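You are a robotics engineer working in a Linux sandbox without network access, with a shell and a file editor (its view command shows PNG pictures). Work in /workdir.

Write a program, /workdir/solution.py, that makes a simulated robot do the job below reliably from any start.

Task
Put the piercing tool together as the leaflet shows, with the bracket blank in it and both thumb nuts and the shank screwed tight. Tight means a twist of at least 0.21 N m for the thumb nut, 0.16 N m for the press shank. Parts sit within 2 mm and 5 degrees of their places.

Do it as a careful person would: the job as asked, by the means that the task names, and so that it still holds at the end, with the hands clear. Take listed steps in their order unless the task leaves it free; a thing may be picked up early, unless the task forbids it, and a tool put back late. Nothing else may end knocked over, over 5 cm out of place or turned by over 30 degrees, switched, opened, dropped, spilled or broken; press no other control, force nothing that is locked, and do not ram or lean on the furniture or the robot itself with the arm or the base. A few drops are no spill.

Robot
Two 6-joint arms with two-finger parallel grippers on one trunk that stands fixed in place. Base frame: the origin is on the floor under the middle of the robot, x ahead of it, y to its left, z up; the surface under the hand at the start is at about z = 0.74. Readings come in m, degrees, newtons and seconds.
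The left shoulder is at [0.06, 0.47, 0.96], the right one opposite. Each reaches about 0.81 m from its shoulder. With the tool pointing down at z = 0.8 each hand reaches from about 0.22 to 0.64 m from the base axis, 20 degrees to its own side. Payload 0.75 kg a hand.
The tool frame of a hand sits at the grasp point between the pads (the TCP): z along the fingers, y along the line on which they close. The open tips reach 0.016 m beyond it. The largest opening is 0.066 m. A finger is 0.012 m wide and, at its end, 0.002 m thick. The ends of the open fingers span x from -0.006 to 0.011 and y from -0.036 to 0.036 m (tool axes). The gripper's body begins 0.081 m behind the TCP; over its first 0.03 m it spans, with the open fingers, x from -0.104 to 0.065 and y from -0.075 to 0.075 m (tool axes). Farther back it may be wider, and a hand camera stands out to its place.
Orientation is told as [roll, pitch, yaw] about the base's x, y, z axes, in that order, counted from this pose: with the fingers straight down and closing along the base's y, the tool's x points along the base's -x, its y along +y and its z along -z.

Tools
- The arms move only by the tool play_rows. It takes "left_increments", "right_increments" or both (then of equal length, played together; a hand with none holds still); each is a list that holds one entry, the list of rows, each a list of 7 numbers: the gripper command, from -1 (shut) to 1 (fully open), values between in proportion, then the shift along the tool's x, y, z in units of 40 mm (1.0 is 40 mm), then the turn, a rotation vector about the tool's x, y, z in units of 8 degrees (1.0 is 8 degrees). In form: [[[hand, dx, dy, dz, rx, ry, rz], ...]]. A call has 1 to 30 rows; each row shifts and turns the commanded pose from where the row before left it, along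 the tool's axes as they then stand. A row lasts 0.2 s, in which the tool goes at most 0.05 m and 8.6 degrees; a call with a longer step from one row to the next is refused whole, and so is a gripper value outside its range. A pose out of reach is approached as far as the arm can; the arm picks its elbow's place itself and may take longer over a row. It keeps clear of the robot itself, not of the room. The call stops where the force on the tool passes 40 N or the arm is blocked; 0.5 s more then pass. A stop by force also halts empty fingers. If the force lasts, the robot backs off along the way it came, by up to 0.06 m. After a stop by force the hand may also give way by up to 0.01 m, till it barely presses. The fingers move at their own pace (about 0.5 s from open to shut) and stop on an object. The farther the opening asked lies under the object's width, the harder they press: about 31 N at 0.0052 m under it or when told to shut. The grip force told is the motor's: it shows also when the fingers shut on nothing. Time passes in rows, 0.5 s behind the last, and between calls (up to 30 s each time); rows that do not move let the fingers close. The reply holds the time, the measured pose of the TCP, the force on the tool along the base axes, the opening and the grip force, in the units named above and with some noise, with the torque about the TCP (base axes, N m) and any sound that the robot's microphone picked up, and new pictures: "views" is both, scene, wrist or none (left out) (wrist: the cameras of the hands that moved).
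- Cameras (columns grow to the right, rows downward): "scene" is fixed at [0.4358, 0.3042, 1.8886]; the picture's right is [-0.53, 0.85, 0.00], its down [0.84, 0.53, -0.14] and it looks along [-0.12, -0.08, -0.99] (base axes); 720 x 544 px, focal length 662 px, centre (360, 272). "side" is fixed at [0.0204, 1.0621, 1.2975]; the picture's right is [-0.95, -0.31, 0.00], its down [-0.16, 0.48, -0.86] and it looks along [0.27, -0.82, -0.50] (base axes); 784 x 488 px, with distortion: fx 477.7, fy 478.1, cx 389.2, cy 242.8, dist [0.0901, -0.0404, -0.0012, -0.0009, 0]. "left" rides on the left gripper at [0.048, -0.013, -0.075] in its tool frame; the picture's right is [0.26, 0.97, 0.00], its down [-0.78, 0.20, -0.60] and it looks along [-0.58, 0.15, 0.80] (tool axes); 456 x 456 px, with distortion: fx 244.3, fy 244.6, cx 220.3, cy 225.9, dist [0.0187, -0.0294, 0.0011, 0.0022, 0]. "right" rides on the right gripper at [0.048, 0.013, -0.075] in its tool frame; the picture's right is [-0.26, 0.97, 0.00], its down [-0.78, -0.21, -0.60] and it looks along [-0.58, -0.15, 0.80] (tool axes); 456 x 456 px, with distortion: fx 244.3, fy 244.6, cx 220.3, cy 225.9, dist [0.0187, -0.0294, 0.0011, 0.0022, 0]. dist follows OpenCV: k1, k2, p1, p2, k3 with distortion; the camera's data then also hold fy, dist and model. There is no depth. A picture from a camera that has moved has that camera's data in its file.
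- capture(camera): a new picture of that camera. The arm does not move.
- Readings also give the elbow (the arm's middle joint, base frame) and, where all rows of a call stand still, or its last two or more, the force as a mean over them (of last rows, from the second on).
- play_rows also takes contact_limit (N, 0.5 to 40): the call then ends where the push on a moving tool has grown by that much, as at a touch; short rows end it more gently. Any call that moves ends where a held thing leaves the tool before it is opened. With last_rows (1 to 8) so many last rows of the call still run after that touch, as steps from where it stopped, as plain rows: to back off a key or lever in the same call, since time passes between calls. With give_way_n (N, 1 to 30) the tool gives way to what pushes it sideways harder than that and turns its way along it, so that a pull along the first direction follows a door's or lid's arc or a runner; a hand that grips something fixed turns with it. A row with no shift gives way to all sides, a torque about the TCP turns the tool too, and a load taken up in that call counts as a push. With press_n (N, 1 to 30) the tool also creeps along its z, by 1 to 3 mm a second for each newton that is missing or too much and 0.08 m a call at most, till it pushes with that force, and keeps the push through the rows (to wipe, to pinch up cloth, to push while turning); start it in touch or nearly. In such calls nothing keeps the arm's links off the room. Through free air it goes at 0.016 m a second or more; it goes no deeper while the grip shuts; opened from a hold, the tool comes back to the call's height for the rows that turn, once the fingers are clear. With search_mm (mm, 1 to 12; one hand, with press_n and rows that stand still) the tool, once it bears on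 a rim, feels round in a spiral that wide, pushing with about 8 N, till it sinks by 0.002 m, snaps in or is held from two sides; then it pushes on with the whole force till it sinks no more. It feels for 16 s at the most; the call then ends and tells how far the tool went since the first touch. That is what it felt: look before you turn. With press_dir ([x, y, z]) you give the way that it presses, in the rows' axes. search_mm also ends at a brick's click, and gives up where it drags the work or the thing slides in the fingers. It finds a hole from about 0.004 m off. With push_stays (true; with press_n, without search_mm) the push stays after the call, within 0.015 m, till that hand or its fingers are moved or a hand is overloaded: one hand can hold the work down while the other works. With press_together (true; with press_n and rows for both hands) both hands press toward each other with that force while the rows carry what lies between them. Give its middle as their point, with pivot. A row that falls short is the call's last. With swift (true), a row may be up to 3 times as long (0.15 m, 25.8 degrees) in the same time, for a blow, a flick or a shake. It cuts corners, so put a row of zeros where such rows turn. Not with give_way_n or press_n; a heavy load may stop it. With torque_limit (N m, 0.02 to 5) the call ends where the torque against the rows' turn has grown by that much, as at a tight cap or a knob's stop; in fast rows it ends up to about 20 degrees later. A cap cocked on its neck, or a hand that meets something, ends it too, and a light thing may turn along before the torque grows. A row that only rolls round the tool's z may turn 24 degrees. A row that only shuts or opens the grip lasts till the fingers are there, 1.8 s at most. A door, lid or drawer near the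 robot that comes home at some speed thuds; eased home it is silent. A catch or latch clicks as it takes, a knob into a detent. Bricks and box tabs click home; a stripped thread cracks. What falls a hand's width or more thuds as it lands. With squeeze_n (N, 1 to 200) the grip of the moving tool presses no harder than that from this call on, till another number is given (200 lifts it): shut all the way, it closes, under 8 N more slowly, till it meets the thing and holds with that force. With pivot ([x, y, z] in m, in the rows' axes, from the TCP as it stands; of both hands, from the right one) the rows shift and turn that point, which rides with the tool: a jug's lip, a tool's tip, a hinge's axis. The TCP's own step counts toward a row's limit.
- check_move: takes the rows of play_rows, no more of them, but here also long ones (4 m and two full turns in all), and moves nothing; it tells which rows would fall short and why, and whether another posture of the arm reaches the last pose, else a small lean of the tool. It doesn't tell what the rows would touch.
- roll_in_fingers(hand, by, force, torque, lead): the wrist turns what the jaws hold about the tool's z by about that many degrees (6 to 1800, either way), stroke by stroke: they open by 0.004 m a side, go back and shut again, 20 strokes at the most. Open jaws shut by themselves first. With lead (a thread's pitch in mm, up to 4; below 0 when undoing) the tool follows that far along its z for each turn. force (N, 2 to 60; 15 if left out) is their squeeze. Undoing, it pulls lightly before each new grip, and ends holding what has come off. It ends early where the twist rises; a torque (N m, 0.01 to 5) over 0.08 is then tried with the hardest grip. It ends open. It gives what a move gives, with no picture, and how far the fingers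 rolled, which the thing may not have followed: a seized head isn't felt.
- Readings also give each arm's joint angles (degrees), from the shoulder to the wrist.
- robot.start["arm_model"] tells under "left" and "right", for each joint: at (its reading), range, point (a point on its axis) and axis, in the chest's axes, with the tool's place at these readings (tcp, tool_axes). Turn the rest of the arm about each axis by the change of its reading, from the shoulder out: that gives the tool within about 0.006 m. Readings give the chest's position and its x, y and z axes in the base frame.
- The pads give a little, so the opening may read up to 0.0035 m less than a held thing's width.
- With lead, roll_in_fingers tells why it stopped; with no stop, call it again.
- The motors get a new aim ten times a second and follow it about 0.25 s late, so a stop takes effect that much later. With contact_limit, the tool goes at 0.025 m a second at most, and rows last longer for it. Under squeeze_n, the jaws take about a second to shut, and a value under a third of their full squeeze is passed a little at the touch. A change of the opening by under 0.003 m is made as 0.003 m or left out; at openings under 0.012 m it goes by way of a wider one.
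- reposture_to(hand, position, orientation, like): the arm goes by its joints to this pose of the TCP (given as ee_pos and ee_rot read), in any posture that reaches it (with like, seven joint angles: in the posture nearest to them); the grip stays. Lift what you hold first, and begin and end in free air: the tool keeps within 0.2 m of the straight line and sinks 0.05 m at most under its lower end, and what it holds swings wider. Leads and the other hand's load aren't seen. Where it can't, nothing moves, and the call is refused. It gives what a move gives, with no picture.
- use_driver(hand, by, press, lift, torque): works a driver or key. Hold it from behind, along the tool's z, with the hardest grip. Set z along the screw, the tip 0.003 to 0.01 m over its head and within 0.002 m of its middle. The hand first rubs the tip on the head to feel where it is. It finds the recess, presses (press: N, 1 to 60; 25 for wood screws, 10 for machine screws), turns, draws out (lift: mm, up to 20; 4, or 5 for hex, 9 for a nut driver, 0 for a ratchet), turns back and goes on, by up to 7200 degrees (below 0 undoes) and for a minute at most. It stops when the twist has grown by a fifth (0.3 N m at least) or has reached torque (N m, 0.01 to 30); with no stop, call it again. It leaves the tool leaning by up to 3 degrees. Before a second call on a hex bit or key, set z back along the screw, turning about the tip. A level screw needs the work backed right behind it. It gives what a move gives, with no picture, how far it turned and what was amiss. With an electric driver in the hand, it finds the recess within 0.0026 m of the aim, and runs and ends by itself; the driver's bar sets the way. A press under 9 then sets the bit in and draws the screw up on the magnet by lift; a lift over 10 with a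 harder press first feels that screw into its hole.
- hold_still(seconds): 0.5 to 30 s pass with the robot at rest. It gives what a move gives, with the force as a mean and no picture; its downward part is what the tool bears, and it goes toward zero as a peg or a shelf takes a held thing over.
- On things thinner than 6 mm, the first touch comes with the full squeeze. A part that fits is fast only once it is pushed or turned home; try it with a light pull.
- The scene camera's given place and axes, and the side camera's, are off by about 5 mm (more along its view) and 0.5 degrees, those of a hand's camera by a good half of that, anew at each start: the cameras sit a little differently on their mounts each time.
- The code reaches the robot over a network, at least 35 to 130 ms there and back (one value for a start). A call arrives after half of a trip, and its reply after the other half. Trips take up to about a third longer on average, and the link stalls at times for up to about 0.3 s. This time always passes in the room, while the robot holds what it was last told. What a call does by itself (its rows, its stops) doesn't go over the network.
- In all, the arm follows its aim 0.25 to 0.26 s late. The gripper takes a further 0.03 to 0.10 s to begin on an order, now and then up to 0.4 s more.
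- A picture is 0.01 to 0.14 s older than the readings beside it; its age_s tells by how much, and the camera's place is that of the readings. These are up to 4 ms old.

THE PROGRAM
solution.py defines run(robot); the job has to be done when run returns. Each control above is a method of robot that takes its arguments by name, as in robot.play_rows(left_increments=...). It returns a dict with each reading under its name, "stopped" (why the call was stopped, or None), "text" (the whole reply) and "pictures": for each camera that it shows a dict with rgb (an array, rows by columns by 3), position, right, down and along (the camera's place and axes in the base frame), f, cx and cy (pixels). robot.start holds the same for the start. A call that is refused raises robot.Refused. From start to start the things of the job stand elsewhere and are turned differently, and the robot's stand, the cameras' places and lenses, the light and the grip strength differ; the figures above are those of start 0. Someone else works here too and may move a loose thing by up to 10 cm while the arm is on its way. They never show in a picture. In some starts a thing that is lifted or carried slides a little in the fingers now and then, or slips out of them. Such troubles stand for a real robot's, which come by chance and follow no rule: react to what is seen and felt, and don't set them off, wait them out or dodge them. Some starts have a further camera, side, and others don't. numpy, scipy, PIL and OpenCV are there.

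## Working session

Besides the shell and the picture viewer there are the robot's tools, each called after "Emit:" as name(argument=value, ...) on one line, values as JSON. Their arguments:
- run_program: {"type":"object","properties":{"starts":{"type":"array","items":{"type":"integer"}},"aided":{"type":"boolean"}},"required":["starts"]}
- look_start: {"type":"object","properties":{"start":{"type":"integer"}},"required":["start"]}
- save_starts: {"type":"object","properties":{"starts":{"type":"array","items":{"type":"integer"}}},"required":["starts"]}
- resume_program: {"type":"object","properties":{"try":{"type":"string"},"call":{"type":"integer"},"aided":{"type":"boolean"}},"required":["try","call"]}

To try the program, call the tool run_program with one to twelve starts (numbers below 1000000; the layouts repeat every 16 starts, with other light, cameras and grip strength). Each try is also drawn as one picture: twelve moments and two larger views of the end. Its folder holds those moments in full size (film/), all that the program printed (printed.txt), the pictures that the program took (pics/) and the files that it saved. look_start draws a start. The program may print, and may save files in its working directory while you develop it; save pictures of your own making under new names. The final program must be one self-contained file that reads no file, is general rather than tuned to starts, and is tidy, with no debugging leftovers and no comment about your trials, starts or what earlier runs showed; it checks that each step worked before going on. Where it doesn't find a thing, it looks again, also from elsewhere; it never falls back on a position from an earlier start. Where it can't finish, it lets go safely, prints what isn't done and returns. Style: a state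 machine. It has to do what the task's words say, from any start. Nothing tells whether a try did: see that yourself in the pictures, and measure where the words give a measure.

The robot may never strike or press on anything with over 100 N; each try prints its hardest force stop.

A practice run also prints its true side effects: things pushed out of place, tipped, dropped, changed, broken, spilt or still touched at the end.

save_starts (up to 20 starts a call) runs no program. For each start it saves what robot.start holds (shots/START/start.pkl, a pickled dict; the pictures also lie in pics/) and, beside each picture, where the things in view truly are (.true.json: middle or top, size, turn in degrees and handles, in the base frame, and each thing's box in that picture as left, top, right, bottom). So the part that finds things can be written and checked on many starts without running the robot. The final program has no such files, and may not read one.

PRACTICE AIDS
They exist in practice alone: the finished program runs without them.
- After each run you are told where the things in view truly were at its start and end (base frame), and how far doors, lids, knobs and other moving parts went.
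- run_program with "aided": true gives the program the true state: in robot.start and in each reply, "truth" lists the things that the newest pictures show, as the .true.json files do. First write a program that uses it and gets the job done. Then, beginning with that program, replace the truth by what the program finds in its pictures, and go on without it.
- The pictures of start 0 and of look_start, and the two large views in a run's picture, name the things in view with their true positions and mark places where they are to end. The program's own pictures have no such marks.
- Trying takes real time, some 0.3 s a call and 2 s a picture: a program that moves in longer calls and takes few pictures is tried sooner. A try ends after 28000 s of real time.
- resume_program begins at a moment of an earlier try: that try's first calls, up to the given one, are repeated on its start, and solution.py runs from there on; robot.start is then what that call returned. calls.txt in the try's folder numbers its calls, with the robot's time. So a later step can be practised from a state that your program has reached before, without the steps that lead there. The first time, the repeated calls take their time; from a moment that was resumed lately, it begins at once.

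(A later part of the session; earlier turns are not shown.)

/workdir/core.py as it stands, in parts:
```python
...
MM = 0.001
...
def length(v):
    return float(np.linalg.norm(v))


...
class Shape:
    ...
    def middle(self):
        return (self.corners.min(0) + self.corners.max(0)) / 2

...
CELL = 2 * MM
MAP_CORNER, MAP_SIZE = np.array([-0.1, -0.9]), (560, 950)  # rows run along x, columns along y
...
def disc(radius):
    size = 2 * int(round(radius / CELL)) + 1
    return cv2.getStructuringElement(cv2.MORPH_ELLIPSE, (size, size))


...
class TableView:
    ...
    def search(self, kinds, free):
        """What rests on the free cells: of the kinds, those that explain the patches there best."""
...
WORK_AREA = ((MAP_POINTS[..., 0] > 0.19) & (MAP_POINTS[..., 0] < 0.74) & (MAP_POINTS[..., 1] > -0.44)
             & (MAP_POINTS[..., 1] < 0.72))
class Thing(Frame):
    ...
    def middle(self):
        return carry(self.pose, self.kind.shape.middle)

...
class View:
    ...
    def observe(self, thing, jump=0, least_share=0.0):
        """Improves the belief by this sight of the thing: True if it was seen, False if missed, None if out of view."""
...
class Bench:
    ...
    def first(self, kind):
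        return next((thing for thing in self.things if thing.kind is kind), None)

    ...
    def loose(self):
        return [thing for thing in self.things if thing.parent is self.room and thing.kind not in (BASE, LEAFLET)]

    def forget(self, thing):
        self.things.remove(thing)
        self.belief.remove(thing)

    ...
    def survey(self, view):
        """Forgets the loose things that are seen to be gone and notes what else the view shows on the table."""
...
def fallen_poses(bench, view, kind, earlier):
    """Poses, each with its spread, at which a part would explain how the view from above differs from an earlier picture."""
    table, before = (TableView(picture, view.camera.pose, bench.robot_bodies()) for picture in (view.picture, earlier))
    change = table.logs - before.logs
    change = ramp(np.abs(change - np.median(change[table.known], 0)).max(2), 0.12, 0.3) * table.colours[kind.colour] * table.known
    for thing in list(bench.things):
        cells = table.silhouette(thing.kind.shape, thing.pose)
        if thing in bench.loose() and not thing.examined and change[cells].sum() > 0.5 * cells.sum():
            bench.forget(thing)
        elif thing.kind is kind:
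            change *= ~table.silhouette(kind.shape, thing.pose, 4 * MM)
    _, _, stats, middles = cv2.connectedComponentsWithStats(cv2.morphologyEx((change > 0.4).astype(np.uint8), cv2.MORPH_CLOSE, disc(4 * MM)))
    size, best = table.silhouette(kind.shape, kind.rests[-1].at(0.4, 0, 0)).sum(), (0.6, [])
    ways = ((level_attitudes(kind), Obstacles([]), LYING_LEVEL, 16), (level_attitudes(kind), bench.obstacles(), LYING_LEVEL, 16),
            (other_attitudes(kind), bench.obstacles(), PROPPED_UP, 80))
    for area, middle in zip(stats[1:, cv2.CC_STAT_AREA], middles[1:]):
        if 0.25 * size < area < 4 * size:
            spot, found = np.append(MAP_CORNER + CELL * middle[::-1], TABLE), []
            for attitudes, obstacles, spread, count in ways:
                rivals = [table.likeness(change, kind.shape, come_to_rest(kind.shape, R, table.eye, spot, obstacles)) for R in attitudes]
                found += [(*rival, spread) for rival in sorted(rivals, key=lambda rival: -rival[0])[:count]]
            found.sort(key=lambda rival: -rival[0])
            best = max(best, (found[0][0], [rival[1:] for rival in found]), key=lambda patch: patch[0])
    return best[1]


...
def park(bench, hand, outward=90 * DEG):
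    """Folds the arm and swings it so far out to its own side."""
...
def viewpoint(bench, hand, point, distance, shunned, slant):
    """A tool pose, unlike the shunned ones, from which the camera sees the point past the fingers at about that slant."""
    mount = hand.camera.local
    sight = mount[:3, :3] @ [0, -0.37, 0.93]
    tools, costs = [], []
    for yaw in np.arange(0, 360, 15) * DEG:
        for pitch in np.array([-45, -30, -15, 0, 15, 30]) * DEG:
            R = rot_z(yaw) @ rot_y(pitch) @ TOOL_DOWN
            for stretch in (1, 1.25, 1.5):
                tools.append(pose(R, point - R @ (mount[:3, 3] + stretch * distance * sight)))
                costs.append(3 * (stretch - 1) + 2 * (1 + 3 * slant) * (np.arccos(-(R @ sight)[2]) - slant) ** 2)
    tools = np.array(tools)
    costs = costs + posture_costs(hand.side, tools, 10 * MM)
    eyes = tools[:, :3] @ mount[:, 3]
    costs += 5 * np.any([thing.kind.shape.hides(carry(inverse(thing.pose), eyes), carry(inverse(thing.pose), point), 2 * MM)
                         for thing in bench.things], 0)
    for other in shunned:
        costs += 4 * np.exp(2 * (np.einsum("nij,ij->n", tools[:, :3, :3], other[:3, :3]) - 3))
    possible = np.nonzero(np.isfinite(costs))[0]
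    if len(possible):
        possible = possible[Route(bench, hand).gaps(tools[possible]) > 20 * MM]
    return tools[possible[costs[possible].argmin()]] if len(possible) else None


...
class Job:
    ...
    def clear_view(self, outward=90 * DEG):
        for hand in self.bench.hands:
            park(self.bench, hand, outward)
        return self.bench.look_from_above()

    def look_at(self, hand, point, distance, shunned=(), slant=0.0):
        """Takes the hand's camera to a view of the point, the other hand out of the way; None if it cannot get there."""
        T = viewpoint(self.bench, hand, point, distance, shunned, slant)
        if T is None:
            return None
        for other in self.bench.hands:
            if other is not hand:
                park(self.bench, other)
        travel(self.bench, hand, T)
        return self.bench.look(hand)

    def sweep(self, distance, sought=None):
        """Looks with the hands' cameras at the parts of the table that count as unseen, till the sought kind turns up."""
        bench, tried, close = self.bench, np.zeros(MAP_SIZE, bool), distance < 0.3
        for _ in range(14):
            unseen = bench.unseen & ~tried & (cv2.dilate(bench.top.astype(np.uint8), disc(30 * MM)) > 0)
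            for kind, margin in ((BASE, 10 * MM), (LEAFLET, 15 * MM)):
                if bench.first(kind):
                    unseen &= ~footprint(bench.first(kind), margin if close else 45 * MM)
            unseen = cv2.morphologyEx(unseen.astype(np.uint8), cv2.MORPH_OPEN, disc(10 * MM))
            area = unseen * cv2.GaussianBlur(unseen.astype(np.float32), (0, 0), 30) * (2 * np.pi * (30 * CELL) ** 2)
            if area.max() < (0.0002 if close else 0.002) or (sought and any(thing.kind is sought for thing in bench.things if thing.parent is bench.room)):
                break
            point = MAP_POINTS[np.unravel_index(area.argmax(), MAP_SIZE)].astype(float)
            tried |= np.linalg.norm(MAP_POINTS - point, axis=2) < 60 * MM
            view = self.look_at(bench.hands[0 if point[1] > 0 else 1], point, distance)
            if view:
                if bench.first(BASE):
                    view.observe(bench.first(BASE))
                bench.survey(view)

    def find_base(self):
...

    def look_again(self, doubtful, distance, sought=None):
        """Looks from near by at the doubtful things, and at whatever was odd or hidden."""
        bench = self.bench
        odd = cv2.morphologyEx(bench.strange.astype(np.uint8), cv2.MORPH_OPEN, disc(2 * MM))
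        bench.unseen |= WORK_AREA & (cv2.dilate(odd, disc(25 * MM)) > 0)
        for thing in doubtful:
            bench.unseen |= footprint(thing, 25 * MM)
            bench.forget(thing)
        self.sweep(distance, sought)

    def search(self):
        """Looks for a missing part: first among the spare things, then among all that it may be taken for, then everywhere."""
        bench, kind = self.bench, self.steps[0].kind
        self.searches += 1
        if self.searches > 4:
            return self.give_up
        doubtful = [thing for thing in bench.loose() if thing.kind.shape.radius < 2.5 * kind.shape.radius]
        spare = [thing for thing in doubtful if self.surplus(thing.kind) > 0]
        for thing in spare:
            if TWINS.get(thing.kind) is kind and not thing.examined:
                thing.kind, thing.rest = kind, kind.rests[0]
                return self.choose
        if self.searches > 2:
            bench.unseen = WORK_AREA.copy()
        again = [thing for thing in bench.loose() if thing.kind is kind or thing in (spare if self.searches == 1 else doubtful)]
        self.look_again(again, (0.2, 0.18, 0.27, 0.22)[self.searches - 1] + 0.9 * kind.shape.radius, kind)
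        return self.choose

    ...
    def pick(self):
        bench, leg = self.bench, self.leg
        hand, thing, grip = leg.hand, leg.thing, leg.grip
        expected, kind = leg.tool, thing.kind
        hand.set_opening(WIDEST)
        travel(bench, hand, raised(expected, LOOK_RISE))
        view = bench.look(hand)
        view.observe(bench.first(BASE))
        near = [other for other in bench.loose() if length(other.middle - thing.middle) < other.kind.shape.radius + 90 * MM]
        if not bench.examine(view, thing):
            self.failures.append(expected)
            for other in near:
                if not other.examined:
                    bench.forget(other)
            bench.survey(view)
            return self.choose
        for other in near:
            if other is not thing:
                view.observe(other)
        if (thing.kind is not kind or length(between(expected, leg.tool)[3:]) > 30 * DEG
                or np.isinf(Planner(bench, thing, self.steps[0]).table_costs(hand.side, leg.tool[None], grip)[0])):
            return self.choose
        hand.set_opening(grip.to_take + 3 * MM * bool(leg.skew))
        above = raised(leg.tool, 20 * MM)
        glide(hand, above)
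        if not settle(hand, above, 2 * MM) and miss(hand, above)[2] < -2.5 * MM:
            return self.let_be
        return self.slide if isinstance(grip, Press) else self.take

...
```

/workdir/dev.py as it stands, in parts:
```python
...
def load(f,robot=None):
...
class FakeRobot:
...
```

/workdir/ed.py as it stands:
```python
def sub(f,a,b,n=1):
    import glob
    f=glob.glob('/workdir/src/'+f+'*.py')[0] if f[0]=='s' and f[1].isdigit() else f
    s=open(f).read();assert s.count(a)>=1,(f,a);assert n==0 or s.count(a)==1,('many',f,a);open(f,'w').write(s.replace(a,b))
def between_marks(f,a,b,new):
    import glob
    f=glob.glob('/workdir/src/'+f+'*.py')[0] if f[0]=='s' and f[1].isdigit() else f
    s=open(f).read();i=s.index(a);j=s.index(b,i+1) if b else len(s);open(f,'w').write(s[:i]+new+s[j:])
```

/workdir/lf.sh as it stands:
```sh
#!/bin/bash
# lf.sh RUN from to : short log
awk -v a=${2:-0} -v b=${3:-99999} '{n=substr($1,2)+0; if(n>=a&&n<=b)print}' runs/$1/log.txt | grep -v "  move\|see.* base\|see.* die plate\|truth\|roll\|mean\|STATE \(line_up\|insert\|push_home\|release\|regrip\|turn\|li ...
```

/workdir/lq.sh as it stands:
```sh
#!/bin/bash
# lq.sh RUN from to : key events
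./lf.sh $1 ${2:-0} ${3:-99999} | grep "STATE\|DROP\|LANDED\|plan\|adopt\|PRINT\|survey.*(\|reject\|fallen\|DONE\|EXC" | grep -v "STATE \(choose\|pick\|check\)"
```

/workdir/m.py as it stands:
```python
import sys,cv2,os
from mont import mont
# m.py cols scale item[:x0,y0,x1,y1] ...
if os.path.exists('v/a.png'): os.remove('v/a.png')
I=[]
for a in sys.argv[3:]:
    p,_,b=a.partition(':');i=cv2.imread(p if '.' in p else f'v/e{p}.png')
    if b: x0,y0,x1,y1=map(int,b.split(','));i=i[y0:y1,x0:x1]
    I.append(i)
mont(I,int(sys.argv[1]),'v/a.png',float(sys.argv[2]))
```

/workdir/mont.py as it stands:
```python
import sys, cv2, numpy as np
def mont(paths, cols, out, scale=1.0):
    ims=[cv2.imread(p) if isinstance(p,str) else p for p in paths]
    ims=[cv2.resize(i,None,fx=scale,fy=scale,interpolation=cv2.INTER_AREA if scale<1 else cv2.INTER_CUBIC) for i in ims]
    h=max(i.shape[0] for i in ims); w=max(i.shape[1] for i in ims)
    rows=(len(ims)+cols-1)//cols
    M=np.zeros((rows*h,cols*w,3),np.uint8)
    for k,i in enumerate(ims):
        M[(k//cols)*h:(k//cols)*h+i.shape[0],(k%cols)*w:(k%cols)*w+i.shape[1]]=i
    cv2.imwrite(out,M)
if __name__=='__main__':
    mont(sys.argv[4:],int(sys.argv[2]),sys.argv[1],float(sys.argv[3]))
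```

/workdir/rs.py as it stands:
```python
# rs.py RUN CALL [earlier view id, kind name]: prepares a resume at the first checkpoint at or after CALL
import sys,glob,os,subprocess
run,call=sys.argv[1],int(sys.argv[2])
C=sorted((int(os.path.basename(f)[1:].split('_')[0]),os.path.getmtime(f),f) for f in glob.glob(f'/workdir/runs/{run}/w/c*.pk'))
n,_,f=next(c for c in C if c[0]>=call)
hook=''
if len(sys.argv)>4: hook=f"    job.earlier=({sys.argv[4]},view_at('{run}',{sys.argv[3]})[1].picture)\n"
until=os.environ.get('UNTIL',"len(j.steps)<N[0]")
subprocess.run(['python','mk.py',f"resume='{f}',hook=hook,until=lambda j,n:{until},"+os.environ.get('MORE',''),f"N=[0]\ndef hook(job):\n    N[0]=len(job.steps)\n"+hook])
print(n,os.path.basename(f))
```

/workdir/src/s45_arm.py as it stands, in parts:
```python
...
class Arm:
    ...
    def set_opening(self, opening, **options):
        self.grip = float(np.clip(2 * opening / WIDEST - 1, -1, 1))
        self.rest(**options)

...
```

```bash
cd /workdir; R=runs/051_start108/w; ./lf.sh 051_start108 0 60 | grep survey; ls $R | grep "^o5[3-9]" | tr '\n' ' '; python m.py 3 0.5 $R/o537.jpg:300,100,1212,1012 $R/o540.jpg $R/o546.jpg $R/o564.jpg $R/o581.jpg $R/o590.jpg
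```

```text
[6] survey6 4.4s + leaflet(606,119,-80) base(386,154,-90) top plate(589,-228,40) punch plate(569,508,91) die plate(268,215,133) bl
[27] survey27 2.4s + top plate(569,-219,40) punch plate(549,507,91) die plate(251,218,133) block(387,-69,90) blank(250,405,86) sha
[29] survey29 0.2s + - 
[31] survey31 0.2s + - 
[37] survey37 0.2s + - 
[39] survey39 0.2s + - 
[44] survey44 0.2s + - 
[47] survey47 0.2s + - 
o533.jpg o537.jpg o540.jpg o544.jpg o546.jpg o551.jpg o554.jpg o559.jpg o56.jpg o562.jpg o564.jpg o568.jpg o570.jpg o575.jpg o579.jpg o581.jpg o585.jpg o59.jpg o590.jpg o595.jpg 
```

View /workdir/v/a.png

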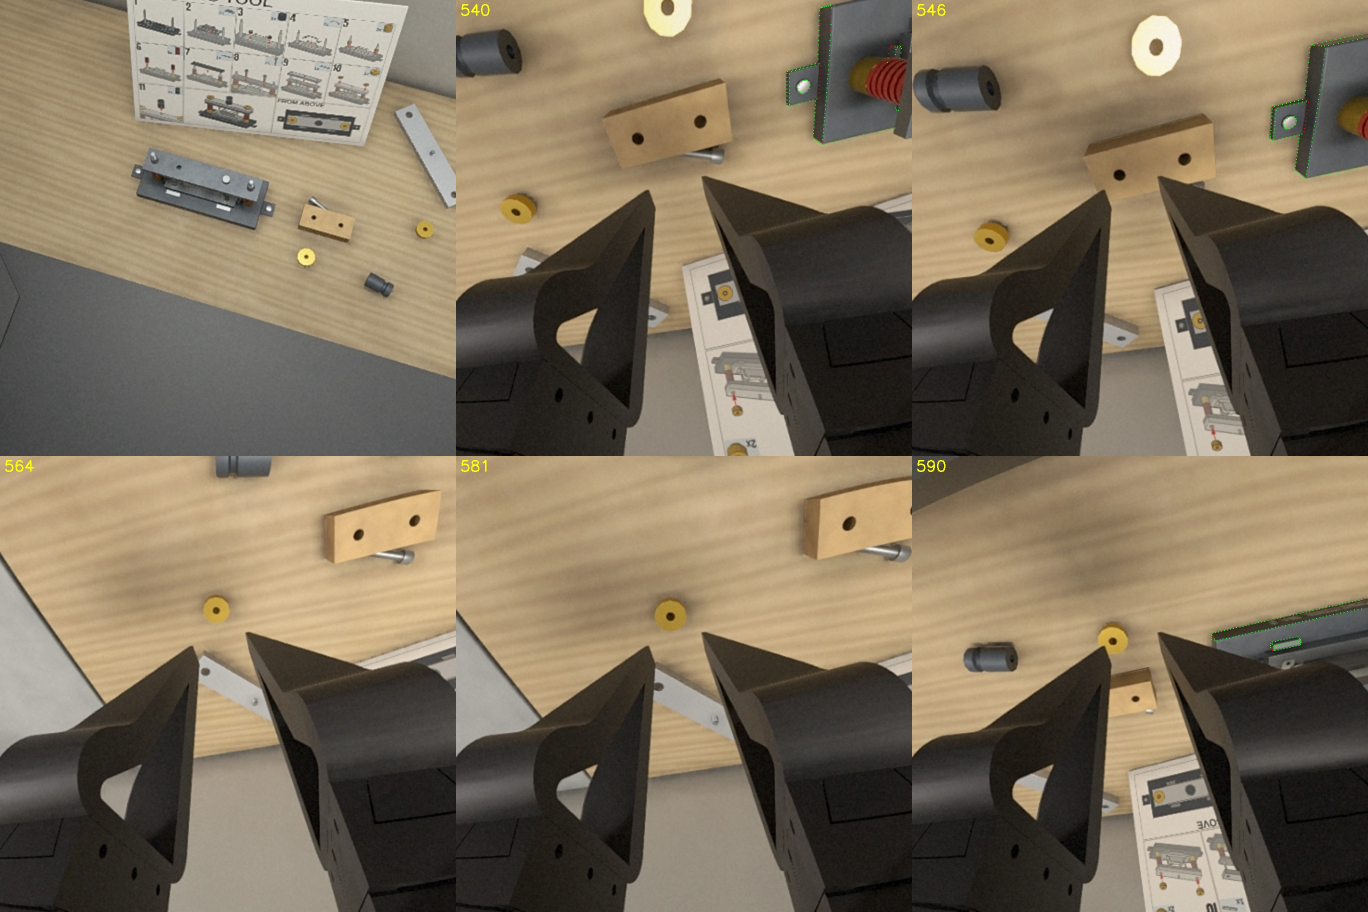

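```bash
cd /workdir; cat src/s50_table.py; grep -h "survey27\|survey6 " runs/051_start108/log.txt | cut -c1-600
```

```text
# ------------------------------------------------------------------ finding things on the table

CELL = 2 * MM
MAP_CORNER, MAP_SIZE = np.array([-0.1, -0.9]), (560, 950)  # rows run along x, columns along y
MAP_POINTS = np.dstack([*np.meshgrid(*[c + CELL * np.arange(n) for c, n in zip(MAP_CORNER, MAP_SIZE)], indexing="ij"),
                        np.full(MAP_SIZE, TABLE)]).astype(np.float32)


def disc(radius):
    size = 2 * int(round(radius / CELL)) + 1
    return cv2.getStructuringElement(cv2.MORPH_ELLIPSE, (size, size))


def fill_hull(image, cells, value=1):
    """Fills the convex hull of (row, column) points, given with fractions."""
    hull = cv2.convexHull(np.round(np.clip(cells[:, ::-1], -8000, 8000) * 16).astype(np.int32))
    cv2.fillConvexPoly(image, hull, value, cv2.LINE_8, 4)


def ramp(values, low, high):
    return np.clip((values - low) / (high - low), 0, 1).astype(np.float32)


class Find:
    """A kind of thing that may rest at a place, with how well its silhouette explains what is seen there."""

    def __init__(self, kind, rest, place, gain, likeness):
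        self.kind, self.rest, self.place, self.gain, self.likeness = kind, rest, place, gain, likeness
        self.pose = rest.at(*place)


class TableView:
    """A picture laid out on the table's plane, with a measure of what is not bare wood."""

    def __init__(self, picture, camera, screens):
        self.eye = camera[:3, 3]
        seen = carry(inverse(camera), MAP_POINTS)
        pixels = picture.project(seen)
        sharp = (np.linalg.norm(seen, axis=2) * np.sqrt(np.linalg.norm(seen, axis=2) / (self.eye[2] - TABLE))
                 < 3.4 * MM * picture.focal[0])
        self.known = picture.covers(pixels) & (seen[..., 2] > 0.02) & sharp
        for shape, T, margin in screens:
            self.known &= ~self.silhouette(shape, T, margin)
        self.in_sight = self.known.copy()
        logs = self.logs = np.log(picture.sample(cv2.GaussianBlur(picture.rgb, (0, 0), 0.8), pixels) + 8)
        warmth, greenness = logs[..., 0] - logs[..., 2], 2 * logs[..., 1] - logs[..., 0] - logs[..., 2]
        x, y = MAP_POINTS[..., 0], MAP_POINTS[..., 1]
        middle = self.known & (x > 0.2) & (x < 0.75) & (y > -0.4) & (y < 0.7)
        if middle.sum() < 500:
            middle = np.ones(MAP_SIZE, bool)
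        wood = middle & (warmth > np.percentile(warmth[middle], 80) - 0.15)
        warmth, greenness = warmth - np.median(warmth[wood]), greenness - np.median(greenness[wood])
        self.wood = self._largest_areas(self.known & (np.abs(warmth) < 0.12) & (np.abs(greenness) < 0.09))
        top = np.zeros(MAP_SIZE, np.uint8)
        if self.wood.any():
            fill_hull(top, np.argwhere(self.wood & ~ndimage.binary_erosion(self.wood)))
        self.top = top > 0
        self.known &= cv2.erode(top, disc(4 * MM)) > 0
        light, weight = logs.mean(2), self.wood.astype(np.float32)
        near = [cv2.blur(m, (17, 17)) + 0.01 * cv2.blur(m, (81, 81)) for m in (light * weight, weight)]
        self.light = light - near[0] / np.maximum(near[1], 1e-6)
        glare = ramp(logs[..., 0], np.log(235), np.log(255))
        brass, red = ramp(greenness + 0.12 * glare, 0.09, 0.22), ramp(-greenness, 0.25, 0.5)
        self.matter = np.max([ramp(-warmth, 0.07, 0.27), ramp(-self.light, 0.35, 0.7), ramp(self.light, 0.2, 0.45), brass, red], 0)
        blinding = ramp(logs.min(2), np.log(205), np.log(240))  # either metal may mirror the lamp
        self.colours = {"brass": np.maximum(brass, blinding), "yellow": brass, "red": red,
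                        "steel": np.clip(self.matter - brass - red, 0, 1), "orange": ramp(warmth, 0.05, 0.12) * (1 - brass) * (1 - red)}

    @staticmethod
    def _largest_areas(mask):
        _, labels, stats, _ = cv2.connectedComponentsWithStats(cv2.morphologyEx(mask.astype(np.uint8), cv2.MORPH_OPEN, disc(4 * MM)))
        return (labels > 0) & (stats[labels, cv2.CC_STAT_AREA] * CELL ** 2 > 0.004)

    def _cast(self, shape, T):
        """For each solid, the cells on which its corners fall as seen from the eye."""
        for corners, _ in shape.solids:
            points = carry(T, corners)
            stretch = (self.eye[2] - TABLE) / np.maximum(self.eye[2] - points[:, 2:], 4 * MM)
            yield (self.eye[:2] + (points[:, :2] - self.eye[:2]) * stretch - MAP_CORNER) / CELL

    def silhouette(self, shape, T, margin=0.0):
        mask = np.zeros(MAP_SIZE, np.uint8)
        for cells in self._cast(shape, T):
            fill_hull(mask, cells)
        return (cv2.dilate(mask, disc(margin)) if margin else mask) > 0

    def _template(self, shape, T):
        """The softened silhouette with a border, and the cell at which it begins."""
        solids = list(self._cast(shape, T))
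        cells = np.vstack(solids)
        low = np.maximum(np.floor(cells.min(0)).astype(int) - 5, -200)
        size = np.minimum(np.ceil(cells.max(0)).astype(int) + 6, np.array(MAP_SIZE) + 200) - low
        fine = 3 if size.max() < 150 else 1
        mask = np.zeros(np.maximum(size, 1) * fine, np.float32)
        for cells in solids:
            fill_hull(mask, (cells - low + 0.5) * fine - 0.5)
        mask = cv2.resize(mask, None, fx=1 / fine, fy=1 / fine, interpolation=cv2.INTER_AREA)
        return cv2.GaussianBlur(mask, (0, 0), 0.6), low

    @staticmethod
    def _window(image, low, size):
        return cv2.warpAffine(image, np.array([[1.0, 0, -low[1]], [0, 1.0, -low[0]]]), (int(size[1]), int(size[0])),
                              flags=cv2.INTER_NEAREST)

    def match(self, kind, rest, place, reach, yaws, free):
        """The best place for kind within reach of place, judged on the free cells; None if nothing there is like it."""
        weight = free.astype(np.float32)
        matter = (self.colours["orange"] if kind.colour == "orange" else self.matter) * weight
        least_seen, slack, best = 0.12 if kind is LEAFLET else 0.62, np.ceil(np.ones(2) * reach / CELL).astype(int), None
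        for yaw in yaws:
            template, low = self._template(kind.shape, rest.at(place[0], place[1], yaw))
            window = low - slack, np.array(template.shape) + 2 * slack
            overlap = cv2.matchTemplate(self._window(matter, *window), template, cv2.TM_CCORR)
            energy = np.maximum(cv2.matchTemplate(self._window(weight, *window), template ** 2, cv2.TM_CCORR), 1e-3)
            seen = energy / max((template ** 2).sum(), 1e-3)
            gain = np.where(seen > least_seen, overlap ** 2 / energy * (1 if kind is LEAFLET else np.sqrt(seen)), 0)
            step = np.array(np.unravel_index(gain.argmax(), gain.shape))
            if gain.max() > (best[0] if best else 0):
                best = gain.max(), yaw, step - slack, template, low, overlap[tuple(step)], energy[tuple(step)]
        if best is None:
            return None
        gain, yaw, step, template, low, overlap, energy = best
        around = self._window(matter, low + step, template.shape) * cv2.dilate((template > 0.5).astype(np.uint8), disc(8 * MM))
        likeness = overlap / np.sqrt(energy * (around ** 2).sum() + 1e-6)
        share, yellow = ((self._window(self.colours[name] * weight, low + step, template.shape) * template).sum() / overlap
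                         for name in (kind.colour, "yellow"))
        if overlap < (0.4 if energy < 250 else 0.6) * energy or likeness < 0.72:
            return None
        if share < (0.2 if kind.colour == "brass" else 0.4) or (kind.colour == "steel" and kind is not LEAFLET and yellow > 0.15):
            return None
        return Find(kind, rest, (*(np.array(place[:2]) + step * CELL), yaw), gain * rest.odds, likeness)

    def match_all_ways(self, kind, rest, place, reach, free):
        stride = np.clip(4 * MM / kind.shape.radius, 4 * DEG, 12 * DEG)
        yaws = np.arange(-125, -54, 5) * DEG if kind is LEAFLET else np.arange(0, rest.period + 1e-6, stride)
        find = self.match(kind, rest, place, reach, yaws, free)
        for _ in range(2):
            if find:
                yaws = find.place[2] + (np.linspace(-1, 1, 7) * stride if rest.period else np.zeros(1))
                find = self.match(kind, rest, find.place, 0.15 * kind.shape.radius + 4 * MM, yaws, free)
        return find

    def search(self, kinds, free):
        """What rests on the free cells: of the kinds, those that explain the patches there best."""
        finds, free, tried = [], free.copy(), {}
        for _ in range(3):
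            rivals = []
            for colour in sorted({kind.colour for kind in kinds}):
                patches = cv2.morphologyEx(((self.colours[colour] > 0.4) & free).astype(np.uint8), cv2.MORPH_CLOSE, disc(2 * MM))
                for column, row, columns, rows, area in cv2.connectedComponentsWithStats(patches)[2][1:]:
                    key = colour, column, row, columns, rows, area
                    if area >= 14 and key not in tried:
                        tried[key] = self._explain([k for k in kinds if k.colour == colour], key, free)
                        rivals += tried[key]
            for find in sorted(rivals, key=lambda rival: -rival.gain):
                cells = self.silhouette(find.kind.shape, find.pose)
                if find.kind is LEAFLET:
                    fits = all(other.kind is not LEAFLET for other in finds)
                else:
                    fits = (free & cells).sum() > 0.7 * (self.known & cells).sum() and (
                        find.kind.shape.radius > 40 * MM or self.shows(find.kind.shape, find.pose, 0.55 if find.likeness > 0.9 else 0.85))
                if fits:
                    finds.append(find)
                    free &= ~self.silhouette(find.kind.shape, find.pose, 12 * MM if find.kind is LEAFLET else 4 * MM)
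        return finds

    def _explain(self, kinds, patch, free):
        _, column, row, columns, rows, area = patch
        middle = MAP_CORNER + CELL * np.array([row + rows / 2, column + columns / 2])
        finds = []
        for kind in kinds:
            for rest in [rest for rest in kind.rests if rest.odds]:
                height = carry(rest.pose, kind.shape.middle)[2] * (kind is not LEAFLET)
                place = middle + (self.eye[:2] - middle) * min(height / (self.eye[2] - TABLE), 0.8)
                size = self._template(kind.shape, rest.at(*place, -90 * DEG))[0].sum()
                if (0.1 if kind is LEAFLET else 0.3) * size < area < 14 * size:
                    reach = CELL * np.array([rows, columns]) / 2 + 0.25 * kind.shape.radius
                    finds.append(self.match_all_ways(kind, rest, place, reach, free))
        return [find for find in finds if find]

    def shows(self, shape, T, share=0.85):
        """Whether that share of a thing there, with the table round it, would be in plain view."""
        cells = self.silhouette(shape, T, 6 * MM)
        return (cells & self.known).sum() > share * cells.sum()

    def bare(self, shape, T, reach):
        """Whether nothing within reach of there fills such a thing's silhouette."""
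        template, low = self._template(shape, T)
        slack = int(reach / CELL)
        matter = np.maximum(self.matter, self.colours["orange"])
        window = self._window(np.where(self.known, matter, np.float32(0.5)), low - slack, np.array(template.shape) + 2 * slack)
        return cv2.matchTemplate(window, template, cv2.TM_CCORR).max() < 0.3 * (template ** 2).sum()

    def likeness(self, image, shape, T):
        """How well the silhouette matches the image, from 0 to 1, and the pose near T at which it does so best."""
        template, low = self._template(shape, T)
        slack = 1 + int(0.15 * shape.radius / CELL)
        window = self._window(image, low - slack, np.array(template.shape) + 2 * slack)
        match = cv2.matchTemplate(window, template, cv2.TM_CCORR) / np.sqrt((template ** 2).sum() * (window ** 2).sum() + 1e-6)
        step = np.array(np.unravel_index(match.argmax(), match.shape)) - slack
        return match.max(), shifted(T, np.append(step * CELL, 0))

    def lightness(self, shape, T):
        cells = self.silhouette(shape, T) & self.known
        return float(np.median(self.light[cells])) if cells.any() else 0.0


[6 14s]    survey6 4.4s + leaflet(606,119,-80) base(386,154,-90) top plate(589,-228,40) punch plate(569,508,91) die plate(268,215,133) block(403,-74,90) blank(265,405,86) shank/(320,-189,-104) nut(334,-57) nut(443,-245) die spring(479,429) die spring(380,333) spacer(413,407) spacer(464,561) punch/(292,-130,157) die bush(230,603) die bush(330,390) - 
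[27 86s]    survey27 2.4s + top plate(569,-219,40) punch plate(549,507,91) die plate(251,218,133) block(387,-69,90) blank(250,405,86) shank/(307,-183,-104) nut(320,-52) nut(427,-237) die spring(460,427) die spring(364,334) spacer(446,560) spacer(397,407) punch/(281,-126,157) die bush(216,600) die bush(312,389) - 
```

```bash
cd /workdir; for d in runs/*_start{12,28,44,60}; do [ -f $d/log.txt ] && echo $d $(grep -o "survey[0-9]* .*punch/(4[012][0-9],-[4-6][0-9],[-0-9]*)" $d/log.txt | sed 's/ [0-9.]*s +.*punch/ punch/' | head -2) $(grep -c "STATE search" $d/log.txt) $(grep "PRINT \(Not done\|The pierc\)" $d/log.txt | cut -c1-60); done; ls shots | tr '\n' ' '; cat t_f.py
```

```text
runs/026_start28 1 [1005 1587s] PRINT Not done: die plate, die bush on the righ
runs/027_start28 0 [423 1506s] PRINT Not done: die plate, die bush on the right
runs/032_start44 survey25 punch/(415,-63,71) 5 [562 1041s] PRINT Not done: piercing punch on the left, top
runs/034_start44 survey482 punch/(420,-47,80) 0
runs/037_start60 5 [490 943s] PRINT Not done: punch plate, piercing punch on th
0 1 10 11 12 13 14 15 2 3 4 5 6 7 8 9 from t_d import *
import dev,sys,core
CASES=[('038_start64',102,BUSH),('038_start64',277,SPACER),('038_start69',252,BLANK),('038_start67',128,BUSH),('027_start18',2184,SHANK)]
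if __name__=='__main__':
  for run,n,kind in CASES:
    a,b=pair(run,n);j,va=view_at(run,a);j,vb=view_at(run,b)
    P=core.fallen_poses(j.bench,vb,kind,va.picture)
    print('   ',a,b,[os.path.basename(f) for f in glob.glob(f'runs/{run}/w/c*_choose.pk') if n<=int(os.path.basename(f)[1:].split('_')[0])<=b],[l.strip()[:110] for l in open(f'runs/{run}/log.txt') if 'LANDED' in l and int(l[1:].split()[0])>=n][:1])
```

```bash
cd /workdir; grep -n "def hides" -A22 src/s20_shape.py; grep -n "def ring" -A6 src/*.py; cat > t_x.py <<'EOF'
import dev,sys
from dev import *
dev.log=lambda *a:None
I=[]
for run,n in (('051_start108',537),('051_start108',27),('051_start106',None),('051_start98',None)):
    if n is None: n=sorted(int(os.path.basename(f)[1:].split('_')[0]) for f in glob.glob(f'runs/{run}/w/c*_choose.pk'))[8]
    f=sorted((int(os.path.basename(f)[1:].split('_')[0]),f) for f in glob.glob(f'runs/{run}/w/c*.pk'));f=next(x for k,x in f if k>=n)
    job,_,_=load(f,FakeRobot());b=job.bench
    odd=cv2.morphologyEx((b.strange & WORK_AREA).astype(np.uint8), cv2.MORPH_OPEN, disc(2 * MM))
    a=np.dstack([b.strange*255,b.top*60+odd*190,b.unseen*160]).astype(np.uint8)[130:440,200:830]
    _, _, stats, middles = cv2.connectedComponentsWithStats(odd)
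    print(run,n,[(int(s[4]),tuple(((MAP_CORNER+CELL*m[::-1])*1e3).round())) for s,m in zip(stats[1:],middles[1:])])
    I.append(a)
cv2.imwrite('v/a.png',np.vstack([np.hstack(I[:2]),np.hstack(I[2:])]))
EOF
python t_x.py | sed 's/np.float64//g'
```

```text
86:    def hides(self, points, eye, grown=0.0):
87-        """Which of the points lie behind or in one of the solids as seen from eye."""
88-        hidden = np.zeros(len(points), bool)
89-        spans = np.linalg.norm(points - eye, axis=1)
90-        rays = (points - eye) / spans[:, None]
91-        for corners, planes in self.solids:
92-            middle = corners.mean(0)
93-            size = np.linalg.norm(corners - middle, axis=1).max() + 2 * grown
94-            near = ~hidden & (length(middle - eye) ** 2 - (rays @ (middle - eye)) ** 2 < size ** 2)
95-            if near.any():
96-                rate = rays[near] @ planes[:, :3].T
97-                meet = (grown - planes[:, :3] @ eye - planes[:, 3]) / np.where(np.abs(rate) < 1e-12, 1e-12, rate)
98-                enter = np.where(rate <= -1e-12, meet, 0).max(1)
99-                leave = np.minimum(np.where(rate > -1e-12, meet, np.inf).min(1), spans[near])
100-                hidden[near] = leave - np.maximum(enter, 0) > 0.3 * MM
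101-        return hidden
102-
103-    @functools.cached_property
104-    def corners(self):
105-        return np.vstack([corners for corners, _ in self.solids])
106-
107-    @functools.cached_property
108-    def middle(self):
src/s20_shape.py:7:def ring(x, y, z, radius, count):
src/s20_shape.py-8-    a = np.arange(count) * 2 * np.pi / count
src/s20_shape.py-9-    return np.stack([x + radius * np.cos(a), y + radius * np.sin(a), np.full(count, float(z))], 1)
src/s20_shape.py-10-
src/s20_shape.py-11-
src/s20_shape.py-12-class Shape:
src/s20_shape.py-13-    """The edges that a thing shows and the convex solids that it fills; built in mm, kept in m."""
051_start108 537 [(31, ((427.0), (-40.0)))]
051_start108 27 [(5, ((432.0), (-36.0))), (19, ((674.0), (-129.0)))]
051_start106 388 []
051_start98 261 []
```

View /workdir/v/a.png

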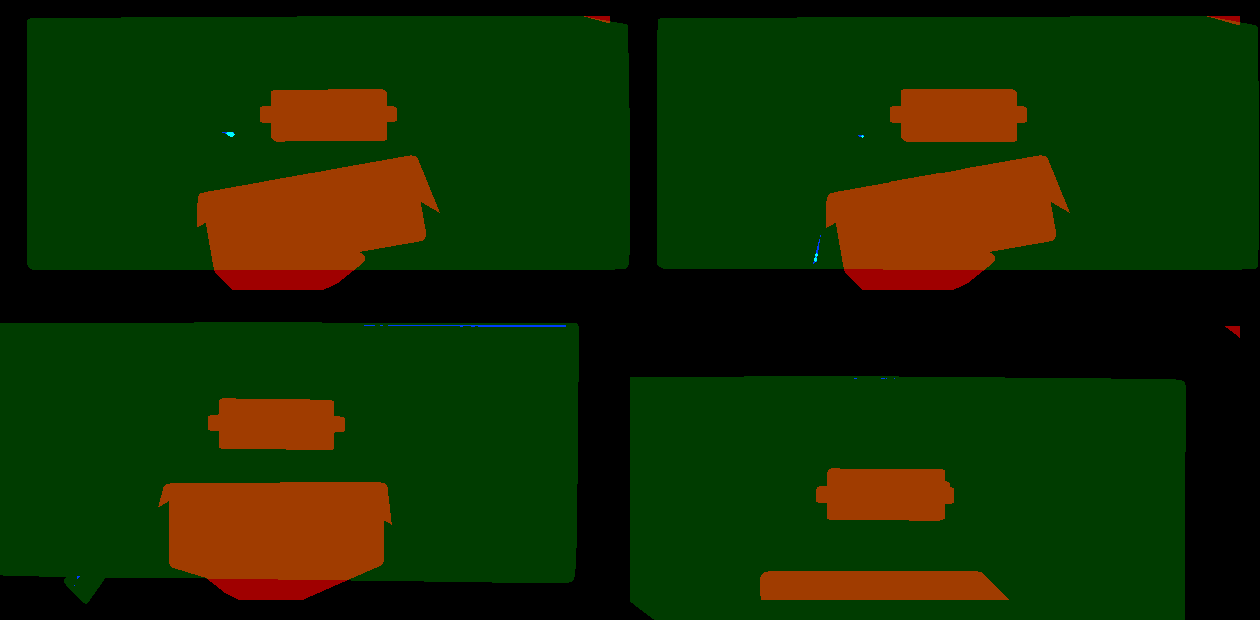

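```bash
cd /workdir; python - <<'EOF'
from ed import *
between_marks('s80','    def look_again(self','    def search(self)','''    def look_again(self, doubtful, distance, sought=None):
        """Looks from straight above at each odd patch and each doubtful thing, then at what was hidden, till the sought kind turns up."""
        bench, known = self.bench, list(self.bench.things)
        odd = cv2.morphologyEx((bench.strange & WORK_AREA).astype(np.uint8), cv2.MORPH_OPEN, disc(2 * MM))
        points = [middle for _, middle in patches(odd)[:4]] + [thing.middle for thing in doubtful]
        while points:
            point, points = points[0], [other for other in points if length(other - points[0]) > 40 * MM]
            self.survey_from_near(point, distance, [thing for thing in doubtful if length(thing.middle - point) <= 40 * MM])
            if any(thing.kind is sought and thing not in known for thing in bench.things):
                return
        self.sweep(distance, sought)

''')
sub('s80','''            view = self.look_at(bench.hands[0 if point[1] > 0 else 1], point, distance)
            if view:
                if bench.first(BASE):
                    view.observe(bench.first(BASE))
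                bench.survey(view)
''','''            self.survey_from_near(point, distance)
''')
sub('s80','''    def sweep(self, distance, sought=None):''','''    def survey_from_near(self, point, distance, doubtful=()):
        """Notes what a hand's camera shows round the point; the doubtful things there are found anew."""
        bench = self.bench
        view = self.look_at(bench.hands[0 if point[1] > 0 else 1], point, distance)
        if view:
            for thing in list(bench.things):
                if thing in doubtful:
                    bench.forget(thing)
                elif thing.kind is BASE or thing in bench.loose() and length(thing.middle - point) < thing.kind.shape.radius + 40 * MM:
                    view.observe(thing)
            bench.survey(view)

    def sweep(self, distance, sought=None):''')
sub('s80','''        T = viewpoint(self.bench, hand, point, distance, shunned, slant)
''','''        hand.set_opening(WIDEST)
        T = viewpoint(self.bench, hand, point, distance, shunned, slant)
''')
sub('s70','''    costs += 5 * np.any([thing''','''    costs += 5 * np.sum([thing''')
sub('s50','''def ramp(values''','''def patches(mask):
    """The area (cells) and the middle of each patch of the mask, the largest first."""
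    _, _, stats, middles = cv2.connectedComponentsWithStats(mask)
    found = [(area, np.append(MAP_CORNER + CELL * middle[::-1], TABLE)) for area, middle in zip(stats[1:, cv2.CC_STAT_AREA], middles[1:])]
    return sorted(found, key=lambda patch: -patch[0])


def ramp(values''')
sub('s62','''    _, _, stats, middles = cv2.connectedComponentsWithStats(cv2.morphologyEx((change > 0.4).astype(np.uint8), cv2.MORPH_CLOSE, disc(4 * MM)))
''','')
sub('s62','''    for area, middle in zip(stats[1:, cv2.CC_STAT_AREA], middles[1:]):
        if 0.25 * size < area < 4 * size:
            spot, found = np.append(MAP_CORNER + CELL * middle[::-1], TABLE), []
''','''    for area, spot in patches(cv2.morphologyEx((change > 0.4).astype(np.uint8), cv2.MORPH_CLOSE, disc(4 * MM))):
        if 0.25 * size < area < 4 * size:
            found = []
''')
EOF
grep -n "def set_opening" -A22 src/s45_arm.py src/s47_hand.py
```

```text
src/s45_arm.py:130:    def set_opening(self, opening, **options):
src/s45_arm.py-131-        self.grip = float(np.clip(2 * opening / WIDEST - 1, -1, 1))
src/s45_arm.py-132-        self.rest(**options)
src/s45_arm.py-133-
src/s45_arm.py-134-    def rest(self, rows=1, **options):
src/s45_arm.py-135-        return self.play([[self.grip] + [0.0] * 6] * rows, **options)
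src/s45_arm.py-136-
src/s45_arm.py-137-    def capture(self):
src/s45_arm.py-138-        """A picture from the hand's camera, taken once the arm has come to rest."""
src/s45_arm.py-139-        for _ in range(4):
src/s45_arm.py-140-            before = tool_at(self.side, self.joints)
src/s45_arm.py-141-            self.rest(views="wrist")
src/s45_arm.py-142-            if length(between(before, tool_at(self.side, self.joints))[:3]) < 1.5 * MM:
src/s45_arm.py-143-                break
src/s45_arm.py-144-        return Picture(self.reply["pictures"][self.side])
src/s45_arm.py-145-
src/s45_arm.py-146-
```

```bash
cd /workdir; python - <<'EOF'
from ed import *
sub('s80','''        hand.set_opening(WIDEST)
        T = viewpoint(''','''        T = viewpoint(''')
sub('s80','''            park(self.bench, hand, outward)
''','''            park(self.bench, hand, outward)
            if hand.grip < 1:
                hand.set_opening(WIDEST)
''')
sub('s80','''        expected, kind = leg.tool, thing.kind
        hand.set_opening(WIDEST)
''','''        expected, kind = leg.tool, thing.kind
''')
EOF
grep -n "self.grip\b" src/s45_arm.py src/s47_hand.py | head; python rs.py 051_start108 533
```

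```text
src/s45_arm.py:20:        self.grip, self.payload = 1.0, 0.0
src/s45_arm.py:87:                row = np.concatenate([[self.grip], step[:3] @ A[:3, :3] / ROW_SHIFT, step[3:] @ A[:3, :3] / ROW_TURN])
src/s45_arm.py:116:        stopped = self.play([[self.grip, 0.0, 0.0, 0.0, 0.0, 0.0, angle / count / ROW_TURN]] * count)
src/s45_arm.py:131:        self.grip = float(np.clip(2 * opening / WIDEST - 1, -1, 1))
src/s45_arm.py:135:        return self.play([[self.grip] + [0.0] * 6] * rows, **options)
533 c533_choose.pk
```

Emit:
resume_program(try="051_start108", call=533)

```text
start 108: the program ran to its end; ended at 1300 s after 173 calls; force stops 1, the hardest at 40 N; side effects: none; picture: runs/052_start108/film.png
truly, at the start (base frame, m): die plate middle [0.249, 0.217, 0.759], turned -47.0 degrees; bracket blank middle [0.247, 0.405, 0.75], turned 86.0 degrees; punch plate middle [0.546, 0.506, 0.745], turned 91.0 degrees; top plate middle [0.566, -0.219, 0.753], turned 40.0 degrees; die bush middle [0.311, 0.389, 0.747], turned -44.0 degrees; brass spacer middle [0.444, 0.56, 0.75], turned 101.0 degrees; die spring middle [0.459, 0.427, 0.759], turned 16.0 degrees; piercing punch middle [0.276, -0.125, 0.745], turned -115.0 degrees; die bush middle [0.214, 0.601, 0.747], turned 149.0 degrees; brass spacer middle [0.394, 0.406, 0.75], turned -11.0 degrees; die spring middle [0.362, 0.333, 0.759], turned 165.0 degrees; piercing punch middle [0.416, -0.055, 0.745], turned 159.0 degrees; thumb nut middle [0.425, -0.237, 0.747], turned 107.0 degrees; thumb nut middle [0.317, -0.052, 0.747], turned 27.0 degrees; press shank middle [0.306, -0.183, 0.753], turned 77.0 degrees; leaflet middle [0.586, 0.119, 0.883], turned -80.0 degrees
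truly, at the end (base frame, m): die plate middle [0.386, 0.155, 0.777], turned 90.0 degrees; bracket blank middle [0.385, 0.155, 0.782], turned -90.0 degrees; punch plate middle [0.385, 0.155, 0.821], turned -90.0 degrees; top plate middle [0.566, -0.219, 0.753], turned 43.0 degrees; die bush middle [0.386, 0.113, 0.765], turned -110.0 degrees; brass spacer middle [0.385, 0.07, 0.768], turned -78.0 degrees; die spring middle [0.385, 0.071, 0.797], turned 68.0 degrees; piercing punch middle [0.385, 0.113, 0.812], turned 147.0 degrees; die bush middle [0.386, 0.196, 0.765], turned 61.0 degrees; brass spacer middle [0.385, 0.238, 0.768], turned 9.0 degrees; die spring middle [0.385, 0.238, 0.797], turned 24.0 degrees; piercing punch middle [0.416, -0.055, 0.745], turned 159.0 degrees; thumb nut middle [0.425, -0.237, 0.747], turned 107.0 degrees; thumb nut middle [0.317, -0.052, 0.747], turned 27.0 degrees; press shank middle [0.306, -0.183, 0.753], turned 77.0 degrees
[706] Not done: piercing punch on the left, top plate, thumb nut on the righ
end report piercing punch on the left calls 706 t 1300 cpu 37
```

```bash
cd /workdir; ./lq.sh 052_start108 | head -50
```

```text
[539] STATE search piercing punch on the left
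[542] survey542 0.2s + die bush(421,-39) - 
[544] survey544 0.2s + block(387,-71,90) - 
[552] survey552 0.2s + punch/(685,-183,-138) - 
[556] fallen556 piercing punch 0 0.3s
[556] plan punch/(685,-183,-138) None
[556] plan punch/(685,-183,-138) right OTHER lean -47 cost 105.6 stop None
[559] survey559 0.3s + shank/(624,-168,134) - 
[563] fallen563 piercing punch 0 0.3s
[563] survey563 0.5s + die plate(552,-235,40) punch/(499,-286,133) - 
[563] plan punch/(499,-286,133) right OTHER lean -84 cost 21.3 stop (1, array([ 259., -134., 60.]))
[573] STATE let_be piercing punch on the left
[578] plan punch/(499,-281,133) right OTHER lean -84 cost 21.4 stop (1, array([457., -68., 90.]))
[583] plan punch/(493,-281,-47) right OTHER lean -84 cost 22.0 stop (1, array([ 259., -134., 60.]))
[590] STATE let_be piercing punch on the left
[595] plan punch/(493,-281,-47) right OTHER lean -84 cost 22.0 stop (1, array([457., -68., 90.]))
[597] survey597 0.5s + die plate(548,-237,41) nut(425,-236) - 
[600] STATE search piercing punch on the left
[602] survey602 0.3s + shank/(306,-184,-104) - 
[604] survey604 0.2s + nut(319,-53) - 
[606] survey606 0.2s + die bush(421,-39) - 
[608] survey608 0.2s + block(387,-69,90) - 
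[610] survey610 0.5s + shank/(627,-170,36) punch/(614,-153,34) - 
[614] plan punch/(614,-153,34) None
[614] plan punch/(614,-153,34) right OTHER lean -121 cost 106.9 stop None
[621] plan punch/(616,-157,37) None
[621] plan punch/(616,-157,37) None
[621] STATE search piercing punch on the left
[623] survey623 0.2s + nut(426,-239) - 
[625] survey625 0.3s + shank/(308,-183,-101) - 
[627] survey627 0.2s + nut(319,-53) - 
[629] survey629 0.2s + die bush(421,-40) - 
[631] survey631 0.2s + block(387,-71,90) - 
[633] survey633 0.5s + shank/(627,-170,36) punch/(613,-152,37) - 
[637] plan punch/(613,-152,37) None
[637] plan punch/(613,-152,37) right OTHER lean -121 cost 107.0 stop None
[644] plan punch/(615,-156,43) None
[644] plan punch/(615,-156,43) right OTHER SKEW lean -105 cost 110.6 stop None
[650] STATE slide piercing punch on the left
[668] STATE search piercing punch on the left
[670] survey670 0.2s + nut(426,-239) - 
[672] survey672 0.3s + shank/(307,-183,-104) - 
[674] survey674 0.2s + nut(319,-53) - 
[676] survey676 0.2s + die bush/(422,-39,48) - 
[678] survey678 0.3s + block(387,-71,90) - 
[680] survey680 0.4s + shank/(624,-168,-143) - 
[706] STATE search piercing punch on the left
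[706] STATE give_up piercing punch on the left
[706] STATE finish piercing punch on the left
[706] STATE report piercing punch on the left
```

```bash
cd /workdir; R=runs/052_start108/w; python m.py 3 0.5 $R/o542.jpg $R/o544.jpg $R/o606.jpg $R/o552.jpg $R/o559.jpg $R/o610.jpg; grep -n "force\|reply" runs/051_start108/log.txt | head -5 | cut -c1-220
```

```text
328:[249 426s]    reply play_rows ['stopped in row 1 (left hand): the force on the tool passed its limit at 40 N (the readings are from after the stop); the commanded pose is now the measured one']
609:[453 757s]    reply play_rows ['stopped in row 6 (right hand): the held thing left the tool; the commanded pose is now the measured one']
```

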